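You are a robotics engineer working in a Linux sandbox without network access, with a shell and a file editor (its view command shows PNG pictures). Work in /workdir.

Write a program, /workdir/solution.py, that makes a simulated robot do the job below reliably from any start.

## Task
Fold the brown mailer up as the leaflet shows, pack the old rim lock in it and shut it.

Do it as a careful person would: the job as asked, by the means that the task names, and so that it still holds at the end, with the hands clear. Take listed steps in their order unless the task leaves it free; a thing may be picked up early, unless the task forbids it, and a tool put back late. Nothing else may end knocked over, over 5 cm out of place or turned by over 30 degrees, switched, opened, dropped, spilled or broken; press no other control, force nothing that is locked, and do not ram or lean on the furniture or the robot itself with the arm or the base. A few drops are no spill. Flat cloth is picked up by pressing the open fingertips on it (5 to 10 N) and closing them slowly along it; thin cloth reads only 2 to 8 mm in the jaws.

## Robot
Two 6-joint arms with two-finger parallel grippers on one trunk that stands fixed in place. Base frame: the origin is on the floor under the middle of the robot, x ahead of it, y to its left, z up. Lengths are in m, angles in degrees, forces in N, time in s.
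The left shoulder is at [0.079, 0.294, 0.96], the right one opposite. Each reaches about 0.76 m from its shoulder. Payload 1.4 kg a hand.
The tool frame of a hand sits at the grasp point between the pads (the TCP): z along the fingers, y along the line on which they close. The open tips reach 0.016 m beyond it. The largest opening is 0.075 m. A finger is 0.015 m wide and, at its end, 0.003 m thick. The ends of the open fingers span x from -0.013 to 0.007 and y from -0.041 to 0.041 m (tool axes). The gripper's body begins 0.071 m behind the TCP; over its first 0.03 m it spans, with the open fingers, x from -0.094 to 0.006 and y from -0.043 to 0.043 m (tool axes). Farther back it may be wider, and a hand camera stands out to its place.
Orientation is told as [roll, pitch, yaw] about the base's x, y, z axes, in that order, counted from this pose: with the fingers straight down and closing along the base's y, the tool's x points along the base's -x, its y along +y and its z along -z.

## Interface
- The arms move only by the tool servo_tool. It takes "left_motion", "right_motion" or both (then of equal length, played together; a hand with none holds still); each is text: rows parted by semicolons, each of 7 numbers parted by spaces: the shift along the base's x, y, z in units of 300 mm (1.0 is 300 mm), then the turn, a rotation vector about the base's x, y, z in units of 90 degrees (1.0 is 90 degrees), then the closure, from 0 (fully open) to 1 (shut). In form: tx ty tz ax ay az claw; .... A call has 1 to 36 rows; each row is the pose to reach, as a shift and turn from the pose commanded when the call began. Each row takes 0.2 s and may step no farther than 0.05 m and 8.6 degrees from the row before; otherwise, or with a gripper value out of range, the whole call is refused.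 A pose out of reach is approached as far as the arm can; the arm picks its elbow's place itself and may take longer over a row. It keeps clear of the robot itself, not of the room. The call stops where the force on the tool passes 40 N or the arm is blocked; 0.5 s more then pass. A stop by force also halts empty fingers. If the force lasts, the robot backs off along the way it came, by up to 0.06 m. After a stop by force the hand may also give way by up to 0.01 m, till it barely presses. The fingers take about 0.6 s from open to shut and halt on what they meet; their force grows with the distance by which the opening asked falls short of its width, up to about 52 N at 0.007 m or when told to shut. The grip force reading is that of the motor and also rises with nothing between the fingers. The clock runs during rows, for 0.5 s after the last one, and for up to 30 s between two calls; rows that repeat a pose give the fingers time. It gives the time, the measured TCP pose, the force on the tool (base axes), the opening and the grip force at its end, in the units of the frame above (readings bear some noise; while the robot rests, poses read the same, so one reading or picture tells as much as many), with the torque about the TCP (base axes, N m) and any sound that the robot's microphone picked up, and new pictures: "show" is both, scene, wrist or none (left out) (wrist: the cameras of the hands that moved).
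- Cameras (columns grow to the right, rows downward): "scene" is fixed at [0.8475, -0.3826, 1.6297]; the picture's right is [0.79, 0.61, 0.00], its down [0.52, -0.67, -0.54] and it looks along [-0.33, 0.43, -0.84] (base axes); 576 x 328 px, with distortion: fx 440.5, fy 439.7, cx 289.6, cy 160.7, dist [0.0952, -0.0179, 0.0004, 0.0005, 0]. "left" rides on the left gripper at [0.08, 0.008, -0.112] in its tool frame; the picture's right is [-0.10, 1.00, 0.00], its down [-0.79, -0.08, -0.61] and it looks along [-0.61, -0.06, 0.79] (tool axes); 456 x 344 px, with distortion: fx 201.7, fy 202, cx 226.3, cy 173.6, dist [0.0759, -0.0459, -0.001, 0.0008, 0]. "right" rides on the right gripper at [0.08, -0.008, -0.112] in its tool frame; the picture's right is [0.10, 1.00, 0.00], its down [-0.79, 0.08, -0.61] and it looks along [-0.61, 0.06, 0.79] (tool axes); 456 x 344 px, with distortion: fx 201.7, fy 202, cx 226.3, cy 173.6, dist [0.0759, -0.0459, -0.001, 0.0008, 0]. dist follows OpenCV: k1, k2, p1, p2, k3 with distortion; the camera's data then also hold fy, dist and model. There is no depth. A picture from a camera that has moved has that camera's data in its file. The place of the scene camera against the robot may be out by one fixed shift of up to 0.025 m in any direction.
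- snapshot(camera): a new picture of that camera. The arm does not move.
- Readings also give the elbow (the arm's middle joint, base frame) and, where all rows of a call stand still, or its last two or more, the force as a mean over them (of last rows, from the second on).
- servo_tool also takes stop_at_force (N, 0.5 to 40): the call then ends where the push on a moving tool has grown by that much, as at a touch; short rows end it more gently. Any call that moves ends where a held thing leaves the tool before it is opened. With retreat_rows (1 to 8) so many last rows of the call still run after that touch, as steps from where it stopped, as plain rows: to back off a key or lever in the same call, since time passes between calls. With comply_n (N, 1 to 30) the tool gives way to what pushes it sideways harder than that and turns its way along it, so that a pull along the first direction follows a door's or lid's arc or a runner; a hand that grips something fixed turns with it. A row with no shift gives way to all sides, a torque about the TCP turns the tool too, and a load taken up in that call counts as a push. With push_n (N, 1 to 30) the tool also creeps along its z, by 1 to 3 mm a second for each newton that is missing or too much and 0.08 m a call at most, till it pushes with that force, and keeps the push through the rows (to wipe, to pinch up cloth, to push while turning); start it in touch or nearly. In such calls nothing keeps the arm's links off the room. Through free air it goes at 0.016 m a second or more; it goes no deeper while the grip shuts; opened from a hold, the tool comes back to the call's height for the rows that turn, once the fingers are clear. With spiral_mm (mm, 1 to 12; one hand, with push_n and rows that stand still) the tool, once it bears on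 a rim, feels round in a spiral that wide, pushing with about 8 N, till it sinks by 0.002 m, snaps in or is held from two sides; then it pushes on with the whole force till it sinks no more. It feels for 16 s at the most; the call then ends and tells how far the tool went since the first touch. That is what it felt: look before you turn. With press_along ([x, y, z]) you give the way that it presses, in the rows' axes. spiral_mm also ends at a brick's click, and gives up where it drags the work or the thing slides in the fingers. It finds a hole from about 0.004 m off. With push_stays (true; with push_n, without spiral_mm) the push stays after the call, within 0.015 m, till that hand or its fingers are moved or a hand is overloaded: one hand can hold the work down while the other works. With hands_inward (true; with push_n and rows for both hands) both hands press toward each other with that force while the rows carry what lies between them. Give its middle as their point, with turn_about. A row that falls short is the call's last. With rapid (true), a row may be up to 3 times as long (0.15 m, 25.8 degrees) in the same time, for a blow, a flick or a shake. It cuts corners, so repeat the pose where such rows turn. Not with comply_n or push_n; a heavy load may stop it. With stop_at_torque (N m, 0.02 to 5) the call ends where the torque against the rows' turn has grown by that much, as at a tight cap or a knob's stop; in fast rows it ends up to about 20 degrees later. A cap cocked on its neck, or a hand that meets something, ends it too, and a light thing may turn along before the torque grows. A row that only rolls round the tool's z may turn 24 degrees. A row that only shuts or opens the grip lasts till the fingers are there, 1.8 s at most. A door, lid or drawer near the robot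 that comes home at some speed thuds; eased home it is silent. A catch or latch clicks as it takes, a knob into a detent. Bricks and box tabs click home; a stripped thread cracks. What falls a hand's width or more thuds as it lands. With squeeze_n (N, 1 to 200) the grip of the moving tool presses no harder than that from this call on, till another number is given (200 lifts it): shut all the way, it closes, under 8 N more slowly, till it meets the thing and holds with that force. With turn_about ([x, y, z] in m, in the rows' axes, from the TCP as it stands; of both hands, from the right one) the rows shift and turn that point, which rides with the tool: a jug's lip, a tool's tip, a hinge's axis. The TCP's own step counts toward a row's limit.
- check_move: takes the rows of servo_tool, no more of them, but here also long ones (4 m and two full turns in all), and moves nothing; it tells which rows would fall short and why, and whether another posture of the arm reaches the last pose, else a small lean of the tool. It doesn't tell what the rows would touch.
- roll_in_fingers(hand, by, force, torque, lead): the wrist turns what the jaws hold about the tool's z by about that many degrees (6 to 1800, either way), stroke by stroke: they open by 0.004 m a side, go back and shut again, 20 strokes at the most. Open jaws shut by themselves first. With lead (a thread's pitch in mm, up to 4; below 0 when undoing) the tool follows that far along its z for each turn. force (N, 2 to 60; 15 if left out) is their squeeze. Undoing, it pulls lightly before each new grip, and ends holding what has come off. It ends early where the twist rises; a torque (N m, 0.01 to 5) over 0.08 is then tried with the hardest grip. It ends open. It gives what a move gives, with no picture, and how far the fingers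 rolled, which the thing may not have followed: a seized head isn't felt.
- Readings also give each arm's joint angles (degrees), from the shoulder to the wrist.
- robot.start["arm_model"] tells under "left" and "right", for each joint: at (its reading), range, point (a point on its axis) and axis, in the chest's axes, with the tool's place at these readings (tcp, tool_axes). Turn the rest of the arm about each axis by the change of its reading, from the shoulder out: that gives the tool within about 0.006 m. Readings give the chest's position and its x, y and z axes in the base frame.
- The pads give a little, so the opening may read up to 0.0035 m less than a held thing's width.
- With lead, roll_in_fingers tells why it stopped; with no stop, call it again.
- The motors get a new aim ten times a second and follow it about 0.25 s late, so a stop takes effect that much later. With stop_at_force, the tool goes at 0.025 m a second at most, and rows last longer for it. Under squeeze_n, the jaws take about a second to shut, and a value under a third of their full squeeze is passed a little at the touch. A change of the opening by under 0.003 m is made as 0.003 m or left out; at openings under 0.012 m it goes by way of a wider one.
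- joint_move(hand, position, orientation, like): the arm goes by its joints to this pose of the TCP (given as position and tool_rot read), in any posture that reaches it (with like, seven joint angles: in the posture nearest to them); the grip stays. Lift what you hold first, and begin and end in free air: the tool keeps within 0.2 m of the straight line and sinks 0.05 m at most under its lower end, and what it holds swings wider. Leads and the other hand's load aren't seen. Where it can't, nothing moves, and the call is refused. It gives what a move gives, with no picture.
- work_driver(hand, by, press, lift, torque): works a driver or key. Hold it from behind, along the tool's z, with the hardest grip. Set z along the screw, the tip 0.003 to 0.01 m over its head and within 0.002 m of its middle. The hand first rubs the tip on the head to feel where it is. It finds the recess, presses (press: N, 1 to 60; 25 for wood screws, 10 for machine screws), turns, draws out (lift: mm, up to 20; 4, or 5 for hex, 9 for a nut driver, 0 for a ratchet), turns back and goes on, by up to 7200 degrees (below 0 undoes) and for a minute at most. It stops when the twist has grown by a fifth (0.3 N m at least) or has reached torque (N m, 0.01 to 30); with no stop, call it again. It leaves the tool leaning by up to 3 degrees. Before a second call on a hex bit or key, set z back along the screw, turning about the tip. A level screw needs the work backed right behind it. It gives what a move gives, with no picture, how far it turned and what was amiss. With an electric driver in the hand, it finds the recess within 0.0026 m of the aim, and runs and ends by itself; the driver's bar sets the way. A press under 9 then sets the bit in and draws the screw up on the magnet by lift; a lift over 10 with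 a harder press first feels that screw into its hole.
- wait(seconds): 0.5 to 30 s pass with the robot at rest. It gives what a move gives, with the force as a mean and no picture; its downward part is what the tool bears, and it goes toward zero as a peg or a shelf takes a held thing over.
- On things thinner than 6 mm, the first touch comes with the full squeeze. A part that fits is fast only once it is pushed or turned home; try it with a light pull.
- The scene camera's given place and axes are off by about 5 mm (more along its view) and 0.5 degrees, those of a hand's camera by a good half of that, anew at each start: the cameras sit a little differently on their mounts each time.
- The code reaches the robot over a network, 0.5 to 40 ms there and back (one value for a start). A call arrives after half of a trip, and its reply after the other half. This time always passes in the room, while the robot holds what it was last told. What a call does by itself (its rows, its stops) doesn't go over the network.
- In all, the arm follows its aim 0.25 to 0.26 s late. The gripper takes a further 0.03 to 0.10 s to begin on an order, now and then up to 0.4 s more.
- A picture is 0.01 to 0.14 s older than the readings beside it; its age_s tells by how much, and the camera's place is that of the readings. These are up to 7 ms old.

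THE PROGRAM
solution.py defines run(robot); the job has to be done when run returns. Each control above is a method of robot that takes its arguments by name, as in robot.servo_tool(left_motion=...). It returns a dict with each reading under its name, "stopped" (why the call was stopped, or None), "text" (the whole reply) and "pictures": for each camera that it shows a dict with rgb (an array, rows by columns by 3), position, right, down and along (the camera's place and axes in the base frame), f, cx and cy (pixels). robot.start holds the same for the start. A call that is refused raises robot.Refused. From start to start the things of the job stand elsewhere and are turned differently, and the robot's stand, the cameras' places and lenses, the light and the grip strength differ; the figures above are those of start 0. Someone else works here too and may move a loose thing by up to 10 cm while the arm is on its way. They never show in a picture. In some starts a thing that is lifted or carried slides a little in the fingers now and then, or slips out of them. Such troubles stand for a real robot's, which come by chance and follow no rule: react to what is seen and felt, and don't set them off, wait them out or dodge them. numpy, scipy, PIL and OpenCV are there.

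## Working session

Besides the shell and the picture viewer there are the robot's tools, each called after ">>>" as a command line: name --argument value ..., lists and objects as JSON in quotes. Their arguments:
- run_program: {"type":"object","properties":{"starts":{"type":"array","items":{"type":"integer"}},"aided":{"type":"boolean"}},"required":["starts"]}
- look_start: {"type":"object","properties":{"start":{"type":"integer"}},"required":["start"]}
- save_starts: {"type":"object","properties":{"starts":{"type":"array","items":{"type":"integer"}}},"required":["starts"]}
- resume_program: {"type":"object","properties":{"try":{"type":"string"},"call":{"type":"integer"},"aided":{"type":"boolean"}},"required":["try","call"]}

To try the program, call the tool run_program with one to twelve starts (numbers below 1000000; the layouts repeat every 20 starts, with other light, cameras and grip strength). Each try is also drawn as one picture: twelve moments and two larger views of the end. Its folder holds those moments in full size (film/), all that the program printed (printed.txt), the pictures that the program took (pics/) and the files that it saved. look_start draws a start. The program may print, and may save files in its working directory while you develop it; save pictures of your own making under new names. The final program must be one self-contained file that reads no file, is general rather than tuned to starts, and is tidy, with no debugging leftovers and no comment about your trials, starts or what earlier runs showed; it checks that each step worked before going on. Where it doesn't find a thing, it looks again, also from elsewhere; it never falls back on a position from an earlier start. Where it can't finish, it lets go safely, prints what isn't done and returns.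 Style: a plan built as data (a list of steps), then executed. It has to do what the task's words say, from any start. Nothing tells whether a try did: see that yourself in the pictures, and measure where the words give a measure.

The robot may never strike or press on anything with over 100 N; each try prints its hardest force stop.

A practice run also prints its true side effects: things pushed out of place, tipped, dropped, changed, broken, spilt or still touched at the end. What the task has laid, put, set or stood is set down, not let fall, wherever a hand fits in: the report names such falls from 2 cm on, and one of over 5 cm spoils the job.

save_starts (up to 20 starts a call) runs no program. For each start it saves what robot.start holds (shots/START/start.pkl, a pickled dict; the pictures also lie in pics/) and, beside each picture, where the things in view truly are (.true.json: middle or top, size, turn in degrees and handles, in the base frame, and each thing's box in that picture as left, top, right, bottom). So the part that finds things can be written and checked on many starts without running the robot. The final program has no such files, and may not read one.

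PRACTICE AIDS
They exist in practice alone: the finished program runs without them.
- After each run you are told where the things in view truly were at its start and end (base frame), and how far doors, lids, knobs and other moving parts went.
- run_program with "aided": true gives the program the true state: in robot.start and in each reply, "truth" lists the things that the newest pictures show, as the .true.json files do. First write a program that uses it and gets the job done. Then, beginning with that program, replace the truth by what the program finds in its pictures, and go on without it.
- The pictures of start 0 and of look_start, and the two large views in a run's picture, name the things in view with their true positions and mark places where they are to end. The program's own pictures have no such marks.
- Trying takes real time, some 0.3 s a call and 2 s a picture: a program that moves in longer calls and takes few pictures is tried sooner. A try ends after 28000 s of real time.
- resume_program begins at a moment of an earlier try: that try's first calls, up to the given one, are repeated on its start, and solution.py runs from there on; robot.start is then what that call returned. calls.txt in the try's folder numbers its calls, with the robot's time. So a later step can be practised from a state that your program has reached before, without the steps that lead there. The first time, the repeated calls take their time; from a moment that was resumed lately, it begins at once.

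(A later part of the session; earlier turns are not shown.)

```bash
cd /workdir; wc -l src/*.py; cat b.sh; cat src/job.py
```

```text
   114 src/card.py
   275 src/core.py
   113 src/dbg.py
   283 src/eye.py
   628 src/job.py
   252 src/moves.py
   281 src/plan.py
   149 src/rig.py
  2095 total
#!/bin/bash
# b.sh final | b.sh UPTO [state]
cd /workdir; cat src/core.py src/rig.py src/card.py src/eye.py src/plan.py src/moves.py src/job.py > solution.py
if [ "$1" != final ]; then cat src/dbg.py >> solution.py; echo "UPTO=${1:-11}; LIMIT=${LIMIT:-1500}; FINE=${FINE:-0}; COUNT=${COUNT:-99}; STATES=[$([ -n "$2" ] && echo "'$(ls -d /workdir/runs/$2*)/m$3.pkl'")]" >> solution.py; fi
python -m py_compile solution.py


# ---------------------------------------------------------------- the job

FRICTION, SHUT = 0.4, 72
POLE = Block((0, 0, 0), 0.07, 0.07, 1.0)
HOME = {arm: Way((270, 380 * side, 260), DOWN, gap=OPEN) for arm, side in SIDE.items()}
FINELY, CLOSE, NEARBY, ANYWHERE = 0.0025, (0.015, 0.015, 12), (0.12, 0.12, 85), ((0.5, 0.05, 0), (0.33, 0.55, 85))


def moved(before, now, degrees):
    return math.dist(before[:2], now[:2]) > 0.03 or abs(wrap(before[2] - now[2])) > degrees


class Step:
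    """A line of the plan. Steps of one stage may come in any order.

    One hand does one of the `work` options while the other does one of the `hold` options. `leaves` gives the
    angles at which creases should then rest; the step is done once the first of them is seen to reach `least`."""

    def __init__(self, stage, name, play=None, shape=None, work=(), hold=(), least=0, leaves=None):
        self.stage, self.name, self.play, self.shape, self.work, self.hold = stage, name, play, shape, work, hold
        self.least, self.leaves = least, leaves or {}

    def is_done(self, job):
        return job.mailer[next(iter(self.leaves))] >= self.least and not job.repeat.get(self)

    def rank(self, job, poses):
        return job.planner().rank(self.work, self.hold, poses)


class Survey(Step):
    """The step that finds everything."""

    def is_done(self, job):
        return job.surveyed


class Clear(Step):
    """The step that makes room to work."""

    def is_done(self, job):
        return not job.crowded


class Break(Step):
    """The step that bends the back crease by the front wall's edge, while that still lies flat."""

    def is_done(self, job):
        return job.mailer['front'] > 20 or super().is_done(job)


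class Fetch(Step):
    """The step that drags the lock to where a hand can take it."""

    def is_done(self, job):
        return job.packed or job.lock_reach(job.lock.pose[None])[0] >= ENOUGH

    def rank(self, job, poses):
        return job.planner(lock=False).rank_drag(self.work, job.lock.pose, job.lock_goal(), poses, job.mailer.own_cloud())


class Pack(Step):
    """The step that takes the lock with one of the `hold` options and sets it down with one of the `work` options."""

    def is_done(self, job):
        return job.packed

    def rank(self, job, poses):
        return job.planner(lock=False).rank_transfer(self.hold, job.lock.pose, self.work, poses, job.mailer.own_cloud())


class Kink(Step):
    """The step that folds the tuck flap where the lid can then be shut with one of the `hold` options, and leaves the lid open."""

    def is_done(self, job):
        return job.mailer['lid'] >= SHUT or job.mailer['lid'] <= 13 and super().is_done(job)

    def rank(self, job, poses):
        best = job.planner().rank(self.work, (), poses)
        best[:, :2] = np.minimum(best[:, :2], job.planner().rank(self.hold, (), poses)[:, :2])
        return best


class Press(Step):
    """The step that makes sure by touch that the lid is down."""

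    def is_done(self, job):
        return job.home


class Job:
    def __init__(self, robot):
        self.robot, self.arms = robot, Arms(robot)
        self.eyes = Eyes(self.arms)
        self.mailer, self.lock, self.leaflet = Thing(blank()), Thing(LOCK, side=90, top=90), Thing(LEAFLET, face=63)
        self.surveyed, self.crowded, self.packed, self.home = False, None, False, False
        self.edge, self.frame, self.sprung, self.repeat, self.busy = np.array([1.0, 0, 0]), {}, {}, {}, set()

    def planner(self, lock=True):
        blocks = [POLE, Block(self.leaflet.pose, *LEAFLET_SIZE), Block(self.lock.pose, *LOCK_SIZE)]
        return Planner(self.edge, blocks if lock and not self.packed else blocks[:2])

    # looking

    def survey(self):
        """Finds everything, then looks at the flat blank from several sides to learn how the arms are out of true."""
        views = [self.eyes.view(camera) for camera in CAMERAS]
        self.find_mailer(views)
        self.map_table(views)
        earlier = {arm: [self.arms.aim[arm].joints(arm)] for arm in SIDE}
        for _ in range(4):
            for arm in SIDE:
                self.perch(arm, unlike=earlier[arm])
                earlier[arm].append(self.arms.aim[arm].joints(arm))
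            views += self.look(learn=True)
        for view in views:
            view.stand = view.corrected(self.eyes.errors[CAMERAS.index(view.camera)])
        self.map_table(views[3:])
        self.surveyed = True

    def find_mailer(self, views):
        """Tries the pose that each picture suggests, and keeps the one at which most of the outline shows."""
        def outline(pose):
            self.mailer.pose = pose
            return self.eyes.fit(views, self.mailer, self.doubt(30), rough=views)
        poses = [search(some, 'brown', self.mailer, (0.42, 0.1, 0), (0.26, 0.42, 175), 0.025)[0]
                 for some in [views, *zip(views)]]
        if outline(max(poses, key=outline)) < 130:
            raise Trouble('the mailer is not in sight')

    def map_table(self, views):
        self.edge = table_edge(views, self.mailer)
        along = np.degrees(np.arctan2(self.edge[1], self.edge[0])) - 90
        self.leaflet.pose = search(views, 'white', self.leaflet, (*self.mailer.pose[:2] + 0.35 * self.edge[:2], along),
                                   (0.35, 0.35, 45), 0.025, lambda poses: self.planner().inside(poses) > 300,
                                   self.mailer.shown())[0]
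        self.spot_lock(views, *ANYWHERE)

    def screens(self):
        """The faces that may hide the lock."""
        return self.leaflet.shown() + self.mailer.shown()[1:]

    def spot_lock(self, views, centre, spans):
        """Looks for the lock's dark iron, then for its sharp edges. In doubt it lies as it lay."""
        def on_table(poses):
            return (np.abs(self.planner().inside(poses) - 300) < 290) & (poses[:, 0] > 0.2)
        lock, before, screens = self.lock, self.lock.pose, self.screens()
        rough, score = search(views, 'iron', lock, centre, spans, 0.012, on_table, screens)
        lock.pose, sharpness = search(views, 'bright', lock, (*rough[:2], centre[2]), (0.045, 0.045, 85), FINELY, None, screens)
        if math.dist(before[:2], rough[:2]) < 0.06:
            pose, usual = search(views, 'bright', lock, before, CLOSE, FINELY, None, screens)
            lock.pose = pose if usual > sharpness - 0.05 else lock.pose
        if score > 0.18 and max(cover(views, 'iron', lock, screens), default=0) > 0.3:
            return True
        lock.pose = before
        return False

    def find_lock(self):
        """Looks for the lock where it was, then all over the table and from other places."""
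        for spot in (None, self.lock.pose[:2], self.mailer.pose[:2], (0.55, -0.15), (0.55, 0.15), (0.45, 0.4)):
            cameras = CAMERAS
            if spot is not None:
                cameras = 'scene', 'left' if spot[1] > 0 else 'right'
                self.perch(cameras[1], np.array([*spot, TABLE]))
            views = [self.eyes.view(camera) for camera in cameras]
            if self.spot_lock(views, self.lock.pose, NEARBY) or self.spot_lock(views, *ANYWHERE):
                return
        raise Trouble('the lock is not in sight')

    def doubt(self, shift=10):
        """How far each part of the mailer's state may be off. Creases that are set flat or square count as sure."""
        return np.r_[shift, shift, shift / 2.5, np.where(np.abs((self.mailer.state[3:] + 45) % 90 - 45) < 0.01, 0.001, 5)]

    def middle(self):
        return self.mailer.cloud().mean(0)

    def look(self, watch=(), cameras=CAMERAS, learn=False, spans=(0.12, 0.12, 45)):
        """Brings the mailer's pose, and the angles of the creases to watch, up to date."""
        views, mailer = [self.eyes.view(camera) for camera in cameras], self.mailer
        maps = [(view, view.evidence(self.edge, self.leaflet, self.middle())) for view in views]
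        usual, tries = mailer.state.copy(), []
        for pose in (mailer.pose, search(views, 'brown', mailer, mailer.pose, spans, 0.02)[0]):
            mailer.state = usual.copy()
            mailer.pose = pose
            self.eyes.fit(views, mailer, self.doubt(), rough=views if learn else ())
            for name in [*watch] * 2:
                scan(maps, mailer, [name], range(0, 30, 3) if name == 'base' else range(-60, 125, 6))
                if name == 'base' and mailer['back'] < 45:
                    scan(maps, mailer, ['base', 'back'], range(9, 30, 3))
            tries.append((agreement(maps, mailer) - 1500 * len(tries), mailer.state, [view.play for view in views]))
        _, mailer.state, plays = max(tries, key=lambda entry: entry[0])
        for view, play in zip(views, plays):
            view.play = play
        self.eyes.fit(views, mailer, self.doubt(), rough=views if learn else (), learn=learn)
        if np.median(cover(views, 'brown', mailer) or [1]) < 0.65:
            mailer.state = usual
            raise Trouble('the mailer is not where it was')
        return views

    # moving

    def route(self, arm, end, laden=False):
        """Waypoints through free air to this one, round whatever is in the way, and the least room along them."""
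        other, card = self.arms.aim[OTHER[arm]], self.mailer.cloud()
        if laden:
            card = (card + lattice((-35, 35), (-35, 35), (0, 0), count=2)[::2, None]).reshape(-1, 3)
        planner = self.planner(lock=not laden)
        path, least = planner.route(arm, self.arms.aim[arm].joints(arm), end.joints(arm), (other.tcp, other.axes), card)
        return [end.holding(*forward(arm, q)[:2]) for q in path[2:-1:2]] + [end], least

    def travel(self, arm, end, laden=False, first=True):
        """Takes a hand to a waypoint. If the way is tight, the other hand goes home first, unless it holds on."""
        ways, least = self.route(arm, end, laden)
        if least < 5 and first and OTHER[arm] not in self.busy:
            with contextlib.suppress(Trouble):
                self.travel(OTHER[arm], HOME[OTHER[arm]], first=False)
            ways, least = self.route(arm, end, laden)
        if least < -8:
            raise Trouble(f'no free way for the {arm} hand')
        self.arms.go({arm: ways}, step=45, swing=8, laden=laden)
        self.arms.settle(arm)

    def perch(self, arm, target=None, avoid=(), unlike=()):
        """Takes a hand out of the way, to where its camera sees the mailer or another target."""
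        others, target = stack([self.arms.aim[OTHER[arm]], *avoid]), self.middle() if target is None else target
        scene = np.array(self.robot.start['pictures']['scene']['position'])
        q, score = self.planner().perches(arm, target, others, self.mailer.cloud(), scene)
        if len(unlike):
            score += np.linalg.norm((q[:, None] - unlike) * (1, 1, 1, 1, 1.5, 0.7), axis=-1).min(1) / 2
        else:
            score -= np.abs(q - self.arms.aim[arm].joints(arm)).max(1) / 6
        self.travel(arm, HOME[arm].holding(*forward(arm, q[score.argmax()])[:2]) if len(q) else HOME[arm])

    def make_way(self, arm, ways):
        """Sends the other hand elsewhere if this one would come near it."""
        other = self.arms.aim[OTHER[arm]]
        if not self.busy and arms_apart(*(stack(ways), (other.tcp, other.axes))[::SIDE[arm]]).min() < 55:
            self.perch(OTHER[arm], avoid=ways[::max(len(ways) // 5, 1)] + ways[-1:])

    def approach(self, arm, way):
        """Goes to a waypoint near the mailer, and takes the mailer's pose from there as this hand's frame."""
        before = self.mailer.pose
        self.travel(arm, way.on(before))
        self.look()
        self.frame[arm] = self.mailer.pose
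        if moved(before, self.mailer.pose, 12):
            raise Trouble('the mailer has moved')

    def do(self, paths, **options):
        """Runs through waypoints given in each hand's frame. Tells the miss at the last one that insists."""
        return self.arms.track({arm: [way.on(self.frame[arm]) for way in ([ways] if isinstance(ways, Way) else ways)]
                                for arm, ways in paths.items()}, **options)

    def take(self, arm, option, then=()):
        """Presses on the mailer or pinches a wall of it."""
        above, near, at, firm = option.ways
        self.make_way(arm, [way.on(self.mailer.pose) for way in option.ways] + list(then))
        self.approach(arm, above)
        self.do({arm: near}, step=20)
        if near.gap > at.gap:
            self.do({arm: at.but(gap=near.gap)}, step=10)
            if not 0.8 < self.arms.grip(arm, 0, 40) < 7:
                raise Trouble('the fingers missed the card')
        self.do({arm: [at, firm]}, step=8)
        self.busy.add(arm)
        self.sprung = {name: self.mailer[name] for name in option.keeps}
        self.mailer.bend(option.keeps)

    def release(self, options):
        """Lets go of what these options hold, and takes the hands away."""
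        self.arms.go({arm: self.arms.where(arm) for arm in options})
        for arm, option in options.items():
            if option.ways[1].gap:
                self.arms.grip(arm, option.ways[1].gap)
        self.do({arm: option.ways[1::-1] for arm, option in options.items()})
        self.mailer.bend(self.sprung)
        self.sprung, self.busy = {}, set()
        for arm in options:
            self.perch(arm)

    def drag(self, ways, route, load=0.0):
        """Takes each hand's waypoint along a route of poses, pushing on against the table's friction."""
        paths = {}
        for arm, way in ways.items():
            path, drag = [way.on(pose) for pose in (self.frame[arm], *route)], FRICTION * (load - way.push[2])
            pushes = [way.push + drag * unit(b.at - a.at) for a, b in zip(path, path[1:])]
            paths[arm] = [each.but(push=push) for each, push in zip(path, pushes + pushes[-1:])]
            self.frame[arm] = route[-1]
        self.arms.go(paths, step=15 if drag else 25, lead=0.07)
        for arm in paths if drag else ():
            self.arms.track({arm: [paths[arm][-1].but(insist=3)]}, within=4, lead=0.08)

    def carry(self, options, route, end):
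        """Slides the mailer along a route; empty and held by a wall, it is lifted a little."""
        ways = {arm: option.ways[-1] for arm, option in options.items()}
        for arm, option in options.items():
            self.take(arm, option, [ways[arm].on(pose) for pose in route] + [option.ways[0].on(route[-1])])
< truncated lines 314-364 >
...ach')

    def trip(self, steps):
        """The first leg of a trip to where the first of the steps, and many of the next, are within reach."""
        if not self.packed:
            self.spot_lock([self.eyes.view(camera) for camera in CAMERAS], self.lock.pose, NEARBY)
        planner, step, flat = self.planner(), steps[0], self.mailer['front'] < 45
        grasps = SLIDES if flat else HIGH_TOWS if self.packed else TOWS
        poses, cost, first_leg = planner.trips(self.mailer.pose, step.shape, grasps, 90 if flat else 180)
        some = np.flatnonzero(np.isfinite(cost))
        ranks = step.rank(self, poses[some])
        score = 2 * ranks[:, 0] - cost[some] - 3 * planner.toll(poses[some], step.shape)
        going = reached = ranks[:, 1] > ENOUGH
        if not reached.any() and self.crowded is None and not self.packed:
            self.crowded = True
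            raise Trouble('the lock may be in the way')
        if not (ranks[:, 1] > -5).any():
            raise Trouble('no place to work within reach')
        for before, later in zip(steps, steps[1:7]):
            going = reached if later.stage > before.stage else going
            within = going.copy()
            if going.any():
                within[going] = later.rank(self, poses[some[going]])[:, 1] > ENOUGH + 5
            score, reached = score + 12 * within, reached & within
        index, goal = some[score.argmax()], poses[some[score.argmax()]]
        if ranks[score.argmax(), 1] < ENOUGH + 6:
            near = goal + lattice(*[(-500 * size, 500 * size) for size in STEPS], count=5)
            goal = near[np.argmax(2 * step.rank(self, near)[:, 0] - 3 * planner.toll(near, step.shape))]
        return first_leg(index, goal)

    # the steps

    def stroke(self, arm, ways, hold):
        """Runs through the waypoints while the holding hand leans against their push, unless that would bend the front wall."""
        firm, share = hold.ways[-1], np.array([0.6, 0.6, 0]) * ('front' not in hold.keeps)
        return self.do({arm: ways, OTHER[arm]: [firm.but(push=firm.push - share * way.push) for way in ways]}, step=15)

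    def fold(self, step, arm, work, hold):
        self.take(OTHER[arm], hold)
        self.approach(arm, work.ways[0])
        self.do({arm: work.ways[1]}, step=20)
        miss = self.stroke(arm, work.ways[2:], hold)
        if miss > 22:
            raise Trouble('the card did not give way')
        self.repeat[step] = miss > 7 and step not in self.repeat and any(way.stay for way in work.ways)
        self.finish(step, arm, hold)

    def finish(self, step, arm, hold=None, watch=True):
        """Takes the hands away, and sees how the creases have come to rest."""
        self.mailer.bend({name: angle for name, angle in step.leaves.items() if name not in self.sprung})
        self.perch(arm)
        if hold:
            self.release({OTHER[arm]: hold})
        self.mailer.bend(step.leaves)
        self.look(step.leaves if watch else ())

    def roll(self, step, arm, work, hold):
        """Tips the mailer to get under a side flap, rolls the wall over, and presses it home."""
        other, firm, side = OTHER[arm], hold.ways[-1], np.sign(work.ways[0].at[0])
        self.take(other, hold)
        self.approach(arm, work.ways[0])
        if self.mailer[next(iter(step.leaves))] < 30:
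            self.do({other: tipped(firm, side)})
            self.do({arm: work.ways[1:3]}, step=20)
            self.do({other: [tipped(firm, side, 2), firm]}, step=8)
            self.stroke(arm, work.ways[3:-1], hold)
        else:
            wide = work.ways[2].by(0, 0, 25).but(gap=62, finger=-work.ways[-2].finger)
            self.stroke(arm, [wide.by(30 * side, 0, 0), wide.by(-70 * side, 0, 0).but(push=(-3 * side, 0, 0), insist=4),
                              *work.ways[-4:-1]], hold)
        clicks, astride = self.arms.clicks, work.ways[-1].by(0, 0, 4)
        self.do({arm: astride})
        for squeeze in (6, 9, 12):
            self.arms.grip(arm, 0)
            wall, low = self.arms.where(arm).at[:2], astride.by(0, 0, -18).but(push=(0, 0, -3 - 1.2 * squeeze))
            self.do({arm: astride.but(push=0.8 * low.push)}, dwell=3, squeeze_n=squeeze)
            self.do({arm: low}, step=3, dwell=3)
            self.do({arm: [low.slack().but(gap=14), astride.but(gap=18, insist=2)]}, dwell=2, squeeze_n=200)
            if self.arms.clicks > clicks:
                break
        top = astride.on(self.frame[arm]).but(at=(*wall - 3 * unit(wall - 1000 * self.frame[arm][:2]), 51))
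        self.arms.track({arm: [top.but(gap=25, insist=2).by(0, 0, 18), top.by(0, 0, 15)]}, dwell=3)
        self.arms.go({arm: [top, top.but(push=(0, 0, -10))]}, step=5, dwell=3)
        self.arms.go({arm: [top, top.by(0, 0, 40)]})
        self.finish(step, arm, hold, watch=self.arms.clicks == clicks)

    def lift_lock(self, arm, grasp, then):
        self.reach_lock(arm, grasp.ways, then)
        self.do({arm: grasp.ways}, step=20)
        if abs(self.arms.grip(arm, 0) - 1000 * LOCK_SIZE[1]) > 6:
            raise Trouble('the fingers missed the lock')
        self.do({arm: loaded(grasp.ways[0])}, step=20, laden=True)

    def lower_lock(self, arm, put, pose):
        self.frame[arm] = pose
        self.do({arm: loaded(put.ways[0]).but(insist=3)}, laden=True)
        self.do({arm: [*map(loaded, put.ways[1:]), put.ways[-1].but(gap=0)]}, step=10, laden=True)
        if self.arms.where(arm).at[2] > 22 or self.arms.width(arm) < 45:
            raise Trouble('the lock did not come down where it should')
        self.arms.grip(arm, put.ways[-1].gap)
        self.do({arm: put.ways[0]}, step=20)
        self.lock.pose = pose

    def set_aside(self):
        """Puts the lock down far from where it lies and from the mailer."""
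        self.find_lock()
        poses = self.lock.pose + lattice((-240, 240), (-240, 240), (-60000, 60000), count=13)
        poses = poses[bare([self.eyes.view(camera) for camera in CAMERAS], poses)]
        arm, grasp, pose = self.planner(lock=False).aside(LOCK_GRASPS, self.lock.pose, poses, self.mailer.cloud())
        if arm:
            self.lift_lock(arm, grasp, [way.on(pose) for way in grasp.ways])
            self.travel(arm, loaded(grasp.ways[0]).on(pose), laden=True)
            self.lower_lock(arm, grasp, pose)
            self.find_lock()
            self.perch(arm)
        self.crowded = False

    def pack(self, step, arm, put, grasp):
        """Lifts the lock by its sides and sets it down on the floor of the tray."""
        self.lift_lock(arm, grasp, [way.on(self.mailer.pose) for way in put.ways])
        self.travel(arm, loaded(put.ways[0]).on(self.mailer.pose), laden=True)
        self.look()
        self.lower_lock(arm, put, self.mailer.pose)
        self.check_lock()
        self.perch(arm)
        views = self.look()
        if self.packed:
            self.lock.pose = search(views, 'bright', self.lock, self.mailer.pose, (0.035, 0.008, 8), FINELY, None,
                                    self.screens())[0]
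            if abs(self.lock_place()[0]) > 9:
                self.shift_lock(arm, put, -self.lock_place()[0])

    def shift_lock(self, arm, put, shift):
        """Moves the lock along the tray, out from under where a wing comes down."""
        here, there = ([way.by(sign * shift / 2, 0, 0) for way in put.ways] for sign in (-1, 1))
        self.approach(arm, here[0])
        self.do({arm: here}, step=15)
        if abs(self.arms.grip(arm, 0) - 1000 * LOCK_SIZE[1]) > 6:
            raise Trouble('the fingers missed the lock')
        self.do({arm: [loaded(way).by(0, 0, 10) for way in (here[-1], there[-1])]}, step=8)
        self.do({arm: there[-1].but(gap=0)}, step=8)
        self.arms.grip(arm, there[-1].gap)
        self.do({arm: there[0]}, step=20)
        self.perch(arm)
        self.look()

    def lock_place(self):
        """Where the lock lies along and across the tray."""
        return (spin(2, -self.mailer.pose[2]) @ (self.lock.state[:3] - self.mailer.state[:3]))[:2]

    def in_tray(self):
        return (np.abs(self.lock_place()) < (45, 30)).all()

    def check_lock(self):
        """Sees whether the lock lies in the tray where it was set down, or else where it is."""
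        views = [self.eyes.view(camera) for camera in CAMERAS]
        if not self.in_tray() or max(cover(views, 'iron', self.lock, self.screens()), default=0) < 0.4:
            self.find_lock()
        self.packed = self.in_tray()

    def reach_lock(self, arm, ways, then=()):
        """Goes to the first waypoint over the lock, and takes the lock's pose from there as this hand's frame."""
        before = self.lock.pose
        self.make_way(arm, [way.on(before) for way in ways] + list(then))
        self.travel(arm, lifted(ways[0], 30).on(before))
        views = [self.eyes.view(camera) for camera in CAMERAS]
        if not self.spot_lock(views, before, NEARBY) or moved(before, self.lock.pose, 25):
            raise Trouble('the lock has moved')
        own = [views[CAMERAS.index(arm)]]
        self.frame[arm] = self.lock.pose = search(own, 'bright', self.lock, self.lock.pose, CLOSE, FINELY)[0]

    def fetch(self, step, arm, work, _):
        """Drags the lock a little nearer with a fingertip."""
        leg = LEG * unit(self.lock_goal() - self.lock.pose)
        self.reach_lock(arm, work.ways)
        self.do({arm: work.ways}, step=10)
        self.drag({arm: work.ways[-1]}, [self.lock.pose + leg], LOCK_WEIGHT)
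        self.lock.pose = self.lock.pose + leg
        self.release({arm: work})

    def kink(self, step, arm, work, _):
        """Folds the tuck flap, taking it where it stands if an earlier try has left it bent."""
        lid, tuck = (self.mailer['lid'], self.mailer['tuck']) if self.mailer['lid'] + self.mailer['tuck'] > 15 else (0, 0)
        start = [way.about(on_lid(0, 0, 0, 0), (min(tuck, 70 - lid), 0, 0)).about((0, BACK, 49.5), (lid, 0, 0))
                 for way in work.ways[:2]]
        self.make_way(arm, [way.on(self.mailer.pose) for way in start + work.ways])
        self.approach(arm, start[0])
        self.do({arm: start[1]}, step=15)
        if not 0.8 < self.arms.grip(arm, 0) < 7:
            raise Trouble('the fingers missed the tuck flap')
        self.do({arm: work.ways[3:-2]}, step=10)
        self.arms.grip(arm, work.ways[-2].gap)
        self.do({arm: work.ways[-1]}, step=15)
        self.finish(step, arm)

    def shut(self, step, arm, work, _):
        """Leads the lid home, and checks on the way that it follows."""
        self.make_way(arm, [way.on(self.mailer.pose) for way in work.ways])
        self.approach(arm, work.ways[0])
        for way in work.ways[1:-5]:
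            if self.do({arm: way}, step=12) > 10:
                raise Trouble('the lid did not follow')
        for way in work.ways[-5:]:
            self.do({arm: way}, step=12, dwell=2)
        self.finish(step, arm)

    def press(self, step, arm, work, _):
        """Presses on the lid, and feels whether it lies level with the walls."""
        self.take(arm, work)
        self.home = self.arms.where(arm).at[2] < work.ways[-1].at[2] + 8
        self.release({arm: work})

    # the plan

    def pending(self, plan):
        return [step for step in plan if not step.is_done(self)]

    def work_off(self, plan):
        """Does the first step that is not done, again and again, till none is left or one keeps failing."""
        tries = collections.Counter()
        while steps := self.pending(plan):
            tries[steps[0], len(steps)] += 1
            if tries[steps[0], len(steps)] > (9 if isinstance(steps[0], Fetch) else 5):
                return
            try:
                self.attempt(plan, steps, tries[steps[0], len(steps)] > 1)
            except Trouble as trouble:
                print(f'{steps[0].name}: {trouble}')
                self.let_go()

    def attempt(self, plan, steps, again):
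        """Does one step, after a new look if it is a second try or the lock's turn."""
        if not steps[0].work:
            return steps[0].play(self)
        if again:
            self.look([name for step in steps if step.stage == steps[0].stage for name in step.leaves], spans=(0.2, 0.2, 80))
        if not steps[0].leaves:
            self.check_lock()
        if steps := self.pending(plan):
            step, arm, work, hold = self.station(steps)
            step.play(self, step, arm, work, hold)


SLIDES, TOWS, HIGH_TOWS = slides(), tows(15, FRONT - 5), tows(31, FRONT)
NUDGES = [pin(Way((0, 0, 20), hand(toward + camera, lean, toward)), 10, lean / 20) for toward in range(0, 360, 30)
          for camera, lean in ((180, 20), (90, 20), (270, 20), (180, 40), (90, 40), (270, 40), (90, 55), (270, 55))]
SWAYS = list(itertools.product((15, 5, 25, 35, 45), FLIPS))
LOCK_GRASPS = [lock_grasp(flip, sway) for sway, flip in SWAYS]

PLAN = [
    Survey(0, 'find the mailer, the lock and the leaflet', Job.survey),
    Clear(0, 'set the lock aside if it is in the way', Job.set_aside),
    Break(1, 'break the back crease', Job.fold, WHOLE, break_back_crease((40, -40)), press((30, -30), 64, 8, 270, (20, 0, 40)),
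          7, {'back': 15, 'base': 0}),
    Step(2, 'raise the front wall', Job.fold, WHOLE, raise_front_wall((40, -40)), press((30, -30), 16, 18, 270, (20, 0, 40)),
         45, {'front': 64, 'base': 8}),
    Step(3, 'raise the back wall', Job.fold, WHOLE, back_wall((30, -30)), press((30, -30), -18, 14, 90, (35,)),
         65, {'back': 89, 'base': 0, 'lid': -21, 'left back ear': -42, 'right back ear': -42}),
    *(Step(4, f'fold the {half} {end} ear in', Job.fold, WALLED, ear(side), front_grips(side),
           60, {f'{half} {end} ear': 90})
      for end, ear in (('back', back_ear), ('front', front_ear)) for half, side in HALVES.items()),
    *(Step(5, f'roll the {half} side wall over', Job.roll, WALLED, side_wall(side), tipping_grips(side),
           72, dict.fromkeys((f'{half} outer', f'{half} top', f'{half} inner', 'front', 'back'), 90))
      for half, side in HALVES.items()),
    Fetch(6, 'bring the lock within reach', Job.fetch, TRAY, NUDGES),
    Pack(7, 'pack the lock', Job.pack, TRAY, [lock_grasp(flip, sway, (0, 3, 3), 64) for sway, flip in SWAYS], LOCK_GRASPS),
    *(Step(8, f'fold the {half} wing in', Job.fold, TRAY, wing(side), lid_pinch((-25 * side, -45 * side)),
           72, {f'{half} wing': 91, 'lid': -9})
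      for half, side in HALVES.items()),
    Kink(9, 'fold the tuck flap', Job.kink, TRAY, kink_tuck(), shut_lid(), 54, {'tuck': 65, 'lid': -16}),
    Step(10, 'shut the lid', Job.shut, TRAY, shut_lid(), (), SHUT, {'lid': 91, 'tuck': 88}),
    Press(11, 'press the lid home', Job.press, TRAY, fingertip(0, -28, 51), leaves={'lid': 91}),
]


def run(robot):
    job = Job(robot)
    job.work_off(PLAN)
    undone = [step.name for step in job.pending(PLAN)]
    print('Not done: ' + ', '.join(undone) if undone else 'The lock is packed and the mailer is shut.')
```

```bash
cd /workdir; cat src/moves.py
```

```text
# ---------------------------------------------------------------- the hands' moves, in the mailer's frame

FLIPS = (1, -1)
SET = 6.0
SWEEPS = [(180, 45, 1, 15), (160, 45, 1, 0), (200, 45, 1, 30), (180, 45, -1, 30), (135, 45, 1, -15)]
SWEPT = (0, 35, 65, 95, 115, 132)


def lifted(way, by=70):
    return way.slack().by(0, 0, by)


def lift_edge(u, hinge, radius, angles, axes, moment=190, depth=10, insist=0):
    """The flat of the fingers carries the free edge of a panel up, as it turns about a crease along u."""
    return [Way((u, hinge - radius * c + depth, radius * s - 5 - 1.3 * depth), axes, np.array([0, s, c]) * moment / radius,
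                insist=insist) for c, s in zip(*cs(angles))]


def push_round(u, hinge, radius, angles, axes, moment=190, height=1.5, insist=0):
    """The fingertips push a panel round a crease along u."""
    return [Way((u, hinge - radius * c - 4 * s, height + radius * s - 4 * c), axes, np.array([0, s, c]) * moment / radius,
                insist=insist) for c, s in zip(*cs(angles))]


def eased(ways):
    """Back along these waypoints, just clear of the card as it springs after the fingers."""
    return [way.slack().by(*unit(way.push) * -8) for way in ways[::-1]]


def pin(way, force, cost, **keeps):
    return Option([lifted(way, 90), lifted(way, 12), way, way.but(push=(0, 0, -force))], cost, **keeps)


def press(places, v, force, toward, leans, sways=(10, 30, -15)):
    """Ways to pin the card to the table with the fingertips, their flat lying along the creases."""
    return [pin(Way((u, v, 3), blade(toward, lean, flip, sway)), force, abs(sway - 10) / 20 + k, base=0)
            for u in places for k, lean in enumerate(leans) for flip in FLIPS for sway in sways]


def fingertip(u, v, z=3):
    """Ways to press on a level panel with the shut fingers."""
    return [pin(Way((u, v, z), hand(camera, sway, camera + 180)), 8, abs(sway - 15) / 10)
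            for camera in range(0, 360, 45) for sway in (10, 25, 38, -15)]


def slides():
    """One hand only shifts the flat blank; it takes two, far apart, to turn it. It lags behind the fingers."""
    left, right, lid, middle = fingertip(-120, 0), fingertip(120, 0), fingertip(0, 160), fingertip(0, 0)
    pairs = (left, right), (lid, right), (left, lid), (lid, middle), (middle, lid)
    return ([Grasp({arm: options}, 2, False, (0.78, 0.78, 1)) for arm in SIDE for options in (middle, lid)]
            + [Grasp(dict(zip(SIDE, pair)), 2 + k, True, (0.75, 0.75, 0.62)) for k, pair in enumerate(pairs)])


def pinch(places, force=0, lowest=15, v=FRONT - 5):
    """Ways to take the front wall between the fingers and to hold it upright, pressing down with a force."""
    options = []
    for u, flip, (sway, z) in itertools.product(places, FLIPS, ((10, 15), (30, 15), (-10, 15), (-20, 28), (42, 28))):
        z = max(z, lowest)
        breadth = (48 - z) * np.tan(np.radians([-max(sway, 0), 45 - sway])) + (-7, 5)
        if np.abs(u + flip * breadth).max() < 74:
            way = Way((u, v, z), blade(90, 0, flip, sway))
            wide, cost = way.but(gap=OPEN), abs(sway - 15) / 10 + (z - lowest) / 3
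            options.append(Option([wide.by(0, 0, 90 - z), wide, way, way.but(push=(0, 0, -force))], cost, front=90))
    return options


def tows(lowest, v):
    return [Grasp({arm: [option]}, option.cost) for arm in SIDE for option in pinch((25, -25, 45, -45), 0, lowest, v)]


def front_grips(side, force=6):
    """Pinches that leave one side of the mailer free."""
    return pinch((-25 * side, -44 * side, -58 * side), force)


def tipped(way, side, angle=13):
    return way.slack().about((-END * side, 0, 0), (0, -angle * side, 0))


def tipping_grips(side):
    options = front_grips(side, 10)
    for option in options:
        option.keys.append(tipped(option.ways[-1], side))
    return options


def from_below(places):
    """The ways in under the front wall, where it overhangs the table's edge."""
    for u, lean, flip, sway in itertools.product(places, (45, 32), FLIPS, (10, 25, -10, -25, 32)):
        axes, cost = blade(90, lean, flip, sway), abs(sway - 10) / 20 + (45 - lean) / 2
        above = Way((u, -111, 50), blade(90, 20, flip, sway))
        yield u, [above, above.by(0, 0, -68), Way((u, -90, -20), axes)], axes, cost


def break_back_crease(places):
    options = []
    for u, ways, axes, cost in from_below(places):
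        up = lift_edge(u, BACK, 146.5, (10, 20, 31), axes) + lift_edge(u, BACK, 146.5, [44], axes, insist=3)
        options.append(Option(ways + up + eased(up[:3]) + [ways[0].by(0, 0, -35), ways[0]], cost))
    return options


def raise_front_wall(places):
    options = []
    for u, ways, axes, cost in from_below(places):
        over = push_round(u, FRONT, 37, (55, 75, 95, 115), axes, insist=7)
        ways += lift_edge(u, FRONT, 47.5, (10, 25), axes) + lift_edge(u, FRONT, 47.5, [42], axes, insist=5)
        ways += over[:-1] + [over[-1].but(stay=3)] + eased(over[:-1])
        options.append(Option(ways + [Way((u, -95, 35), axes), Way((u, -100, 70), axes)], cost))
        options[-1].keys.append(over[0].but(push=2 * over[0].push))
    return options


def back_wall(places):
    """The fingers first swing the lid up by its edge, then come in low behind it and push the wall far past square."""
    options = []
    for u, lean, flip, sway in itertools.product(places, (45, 30), FLIPS, (10, 30, -15)):
        axes = blade(90, lean, flip, sway)
        low, up = Way((u, -260, 13), axes), push_round(u, FRONT, 165, (78, 95, 112), axes)
        over = push_round(u, FRONT, 44, (65, 90, 112, 132, 150, 169), axes, insist=18)
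        ways = [low.by(0, -5, 97), low, *lift_edge(u, FRONT, 185, (14, 30, 47, 62), axes), *up, *eased(up[:2])]
        ways += [low.by(0, 70, 110), low.by(0, 45, 0), low.by(0, 160, 3), *over[:-1], over[-1].but(stay=2 * SET)]
        ways += [*eased(over[2:5]), Way((u, -70, 60), axes), Way((u, -115, 110), axes), Way((u, -135, 210), axes)]
        options.append(Option(ways, (45 - lean) / 10 + abs(sway - 10) / 20).mirror(y=-1))
    return options


def sweep(axes, start, angles, force=1.5, insist=0, reach=32):
    """The shut fingers sweep a flap round an upright crease at the front right, far past square, so that it stays in."""
    ways = [Way(start, axes).by(50, 0, 60), Way(start, axes)]
    for angle, c, s in zip(angles, *cs(angles)):
        way = Way((85 + min(32 * c, reach), FRONT + 32 * s, 16), axes, np.array([-s, c, 0]) * force, insist=insist)
        ways.append(way.slack() if angle < 0 else way)
    return ways[:-1] + [ways[-1].but(insist=4, stay=SET), ways[-2].slack().by(25, -5, 45), ways[-2].slack().by(80, 0, 85)]


def front_ear(side):
    shapes = SWEEPS + [(180, 30, 1, 15), (160, 30, 1, 0), (135, 30, 1, -15), (200, 30, 1, 22)]
    return [Option(sweep(blade(*shape), (112, -90, 16), (-45, *SWEPT)), k / 4).mirror(side) for k, shape in enumerate(shapes)]


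def back_sweeps(reach=32):
    """Sweeps that are held to their arc, so that the fingers do not slide along the flap into its crease."""
    return [sweep(blade(*shape), (100, -108, 16), (-72, -40, *SWEPT), 2.3, 3.5, reach)
            for shape in SWEEPS + [(200, 45, -1, 15)]]


def back_ear(side):
    """The sweep bends the back wall outward, where its ears would prop the side walls, so it is pushed upright again."""
    options = []
    for k, ways in enumerate(back_sweeps()):
        behind, round_back = ways[1].but(at=(80, FRONT - 30, 16)), [way.slack() for way in ways[-4:2:-1]]
        against = behind.but(at=(78, FRONT - 5, 16), push=(0, 2.5, 0))
        options.append(Option(ways[:-2] + round_back + [behind, *[against] * 3, behind, ways[0]], k / 4).mirror(side, -1))
    return options


def side_wall(side):
    """The fingers raise a side flap, roll its inner wall over, and squeeze the two walls together."""
    options = []
    for lean, sway in itertools.product((45, 30), (30, 20, 40)):
        def axes(now):
            return blade(90, now, 1, sway)
        ways = [Way((-15, -235, 80), axes(lean)), Way((-15, -215, 7), axes(lean)), Way((-15, -163, 7), axes(lean))]
        ways += lift_edge(0, -END, 102, (35, 50, 65), axes(lean), 110, 18)
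        ways += push_round(0, -END, 86, (80, 92), axes(30), 110)
        for way, gap in zip(push_round(0, -END, 38, (120, 150, 180), axes(20), 110, 49.7), (0, 30, 52)):
            ways.append(way.but(gap=gap, finger=1))
        last = ways[-1]
        ways += [last.but(at=(0, -54, 36), axes=axes(10), push=(0, -2, -3)),
                 last.but(at=(0, -60, 20), axes=axes(0), push=(0, -2.5, -2))]
        ways.append(Way((0, -85, 24), axes(0)))
        options.append(Option([way.on((0, 0, 90)) for way in ways], (45 - lean) / 10 + abs(sway - 30) / 10).mirror(side))
        options[-1].keys.append(lifted(options[-1].ways[-1], 60))
    return options


def lock_grasp(flip, sway, floor=(0, 0, 0), gap=OPEN):
    """Down onto the lock from above, the fingers closing across its width."""
    way = Way(floor, blade(90, 0, flip, sway), gap=gap).by(0, 0, 4)
    return Option([way.by(0, 0, 75), way.by(0, 0, 30), way], abs(sway - 15) / 10)


def loaded(way):
    return way.but(gap=0, push=(0, 0, LOCK_WEIGHT))


def lid_pinch(places, force=6):
    """Ways to take the lid between the fingers from above and to hold it upright."""
    options = []
    for u, flip, sway in itertools.product(places, FLIPS, (10, 30, -10)):
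        way = Way((u, BACK, 126), blade(90, 0, flip, sway))
        wide = way.by(0, 22, 0).but(gap=OPEN)
        options.append(Option([wide.by(0, 26, 85), wide, way, way.but(push=(0, 0, -force))], abs(sway - 15) / 10, lid=0))
    return options


def wing(side):
    """Like the sweep of a back ear, higher up and nearer to the crease."""
    return [Option([way.by(-8, 0, 90) for way in ways], k / 4).mirror(side, -1) for k, ways in enumerate(back_sweeps(26))]


def on_lid(lid, tuck, along, out):
    """The point `along` the tuck flap from its crease (below 0: along the lid) and `out` from its middle plane."""
    (c, s), (fc, fs) = cs(lid), cs(lid + tuck * (along > 0))
    return np.array([0, BACK - 95.5 * s - along * fs + out * fc, 49.5 + 95.5 * c + along * fc + out * fs])


def corner(sway):
    """How far a fingertip's corner reaches beyond its middle."""
    return 7.5 * abs(cs(sway)[1])


def kink_tuck():
    """The fingers take the tuck flap and turn it forward. Pressed down and leaning back, the lid keeps the tray from tipping."""
    options = []
    for flip, sway in itertools.product(FLIPS, (10, 25, -10, 40)):
        def at(lid, tuck, force=0):
            return Way(on_lid(lid, tuck, 18 + corner(sway), 0), blade(90, lid + tuck, flip, sway), (0, 0, -force))
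        wide, last = at(0, 0).but(gap=OPEN), at(-16, 66).but(gap=36)
        options.append(Option([wide.by(0, 0, 50), wide, at(0, 0), at(-14, 5, 3), at(-28, 22, 6), at(-37, 52, 7), at(-35, 86, 8),
                               at(-33, 114, 8).but(insist=1, stay=3), at(-27, 92, 5), at(-16, 66), last,
                               last.by(*last.axes[:, 2] * -50)], abs(sway - 15) / 10))
    return options


def shut_lid():
    """One finger brings the lid forward and the other folds the tuck flap. Astride both, they lead it in behind the front wall."""
    options = []
    for flip, sway in itertools.product(FLIPS, (10, 25, -10, 40)):
        def astride(lid, tuck, lean, inward=0.0, onward=0.0):
            point, (c, s), (fc, fs) = on_lid(lid, tuck, 33, 1.5), cs(lean), cs(tuck)
            push = inward * unit([0, BACK, 49.5] - point) + onward * unit(on_lid(lid + 1, tuck, 33, 1.5) - point)
            gap = (1.5 + 33 * fs - 1.5 * fc) / cs(lid - lean)[0]
            return Way(point - corner(sway) * np.array([0, s, -c]), blade(90, lean, flip, sway), push, gap, -flip, 4 * (tuck > 110))

        def behind(lid, lean, gap, force, depth=28):
            c, s = cs(lid)
            return Way(on_lid(lid, 0, -depth, 1.5), blade(90, lean, flip, sway), (0, -force * c, -force * s), gap, flip)
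        over, last = astride(6, 61, -30, 0, 1.3).but(gap=39), behind(90, 0, 55, 0)
        first = over.slack().by(0, 68, 0)
        ways = [first.by(0, 0, 50), first.but(insist=1), over.by(0, 30, 0), over, astride(7, 78, -27, 2, 1.5).but(gap=39),
                astride(8, 92, -24, 3, 1.6).but(gap=39), astride(10, 106, -20, 3.6, 1.7).but(gap=39),
                astride(14, 116, -16, 3.4, 1.9), astride(26, 116, -4, 2.4, 2.6),
                astride(38, 116, 8, 1.5, 3.4), astride(50, 116, 20, 0.9, 3.9), astride(60, 116, 30, 0.5, 3.9),
                astride(70, 116, 40, 0.3, 3.1), behind(72, 5, 48, 3), behind(82, 0, 55, 4), behind(90, 0, 55, 6),
                last.by(0, 0, 25), last.by(0, 0, 80)]
        options.append(Option(ways, abs(sway - 15) / 10))
        options[-1].keys += ways[-6:-2]
    return options
```

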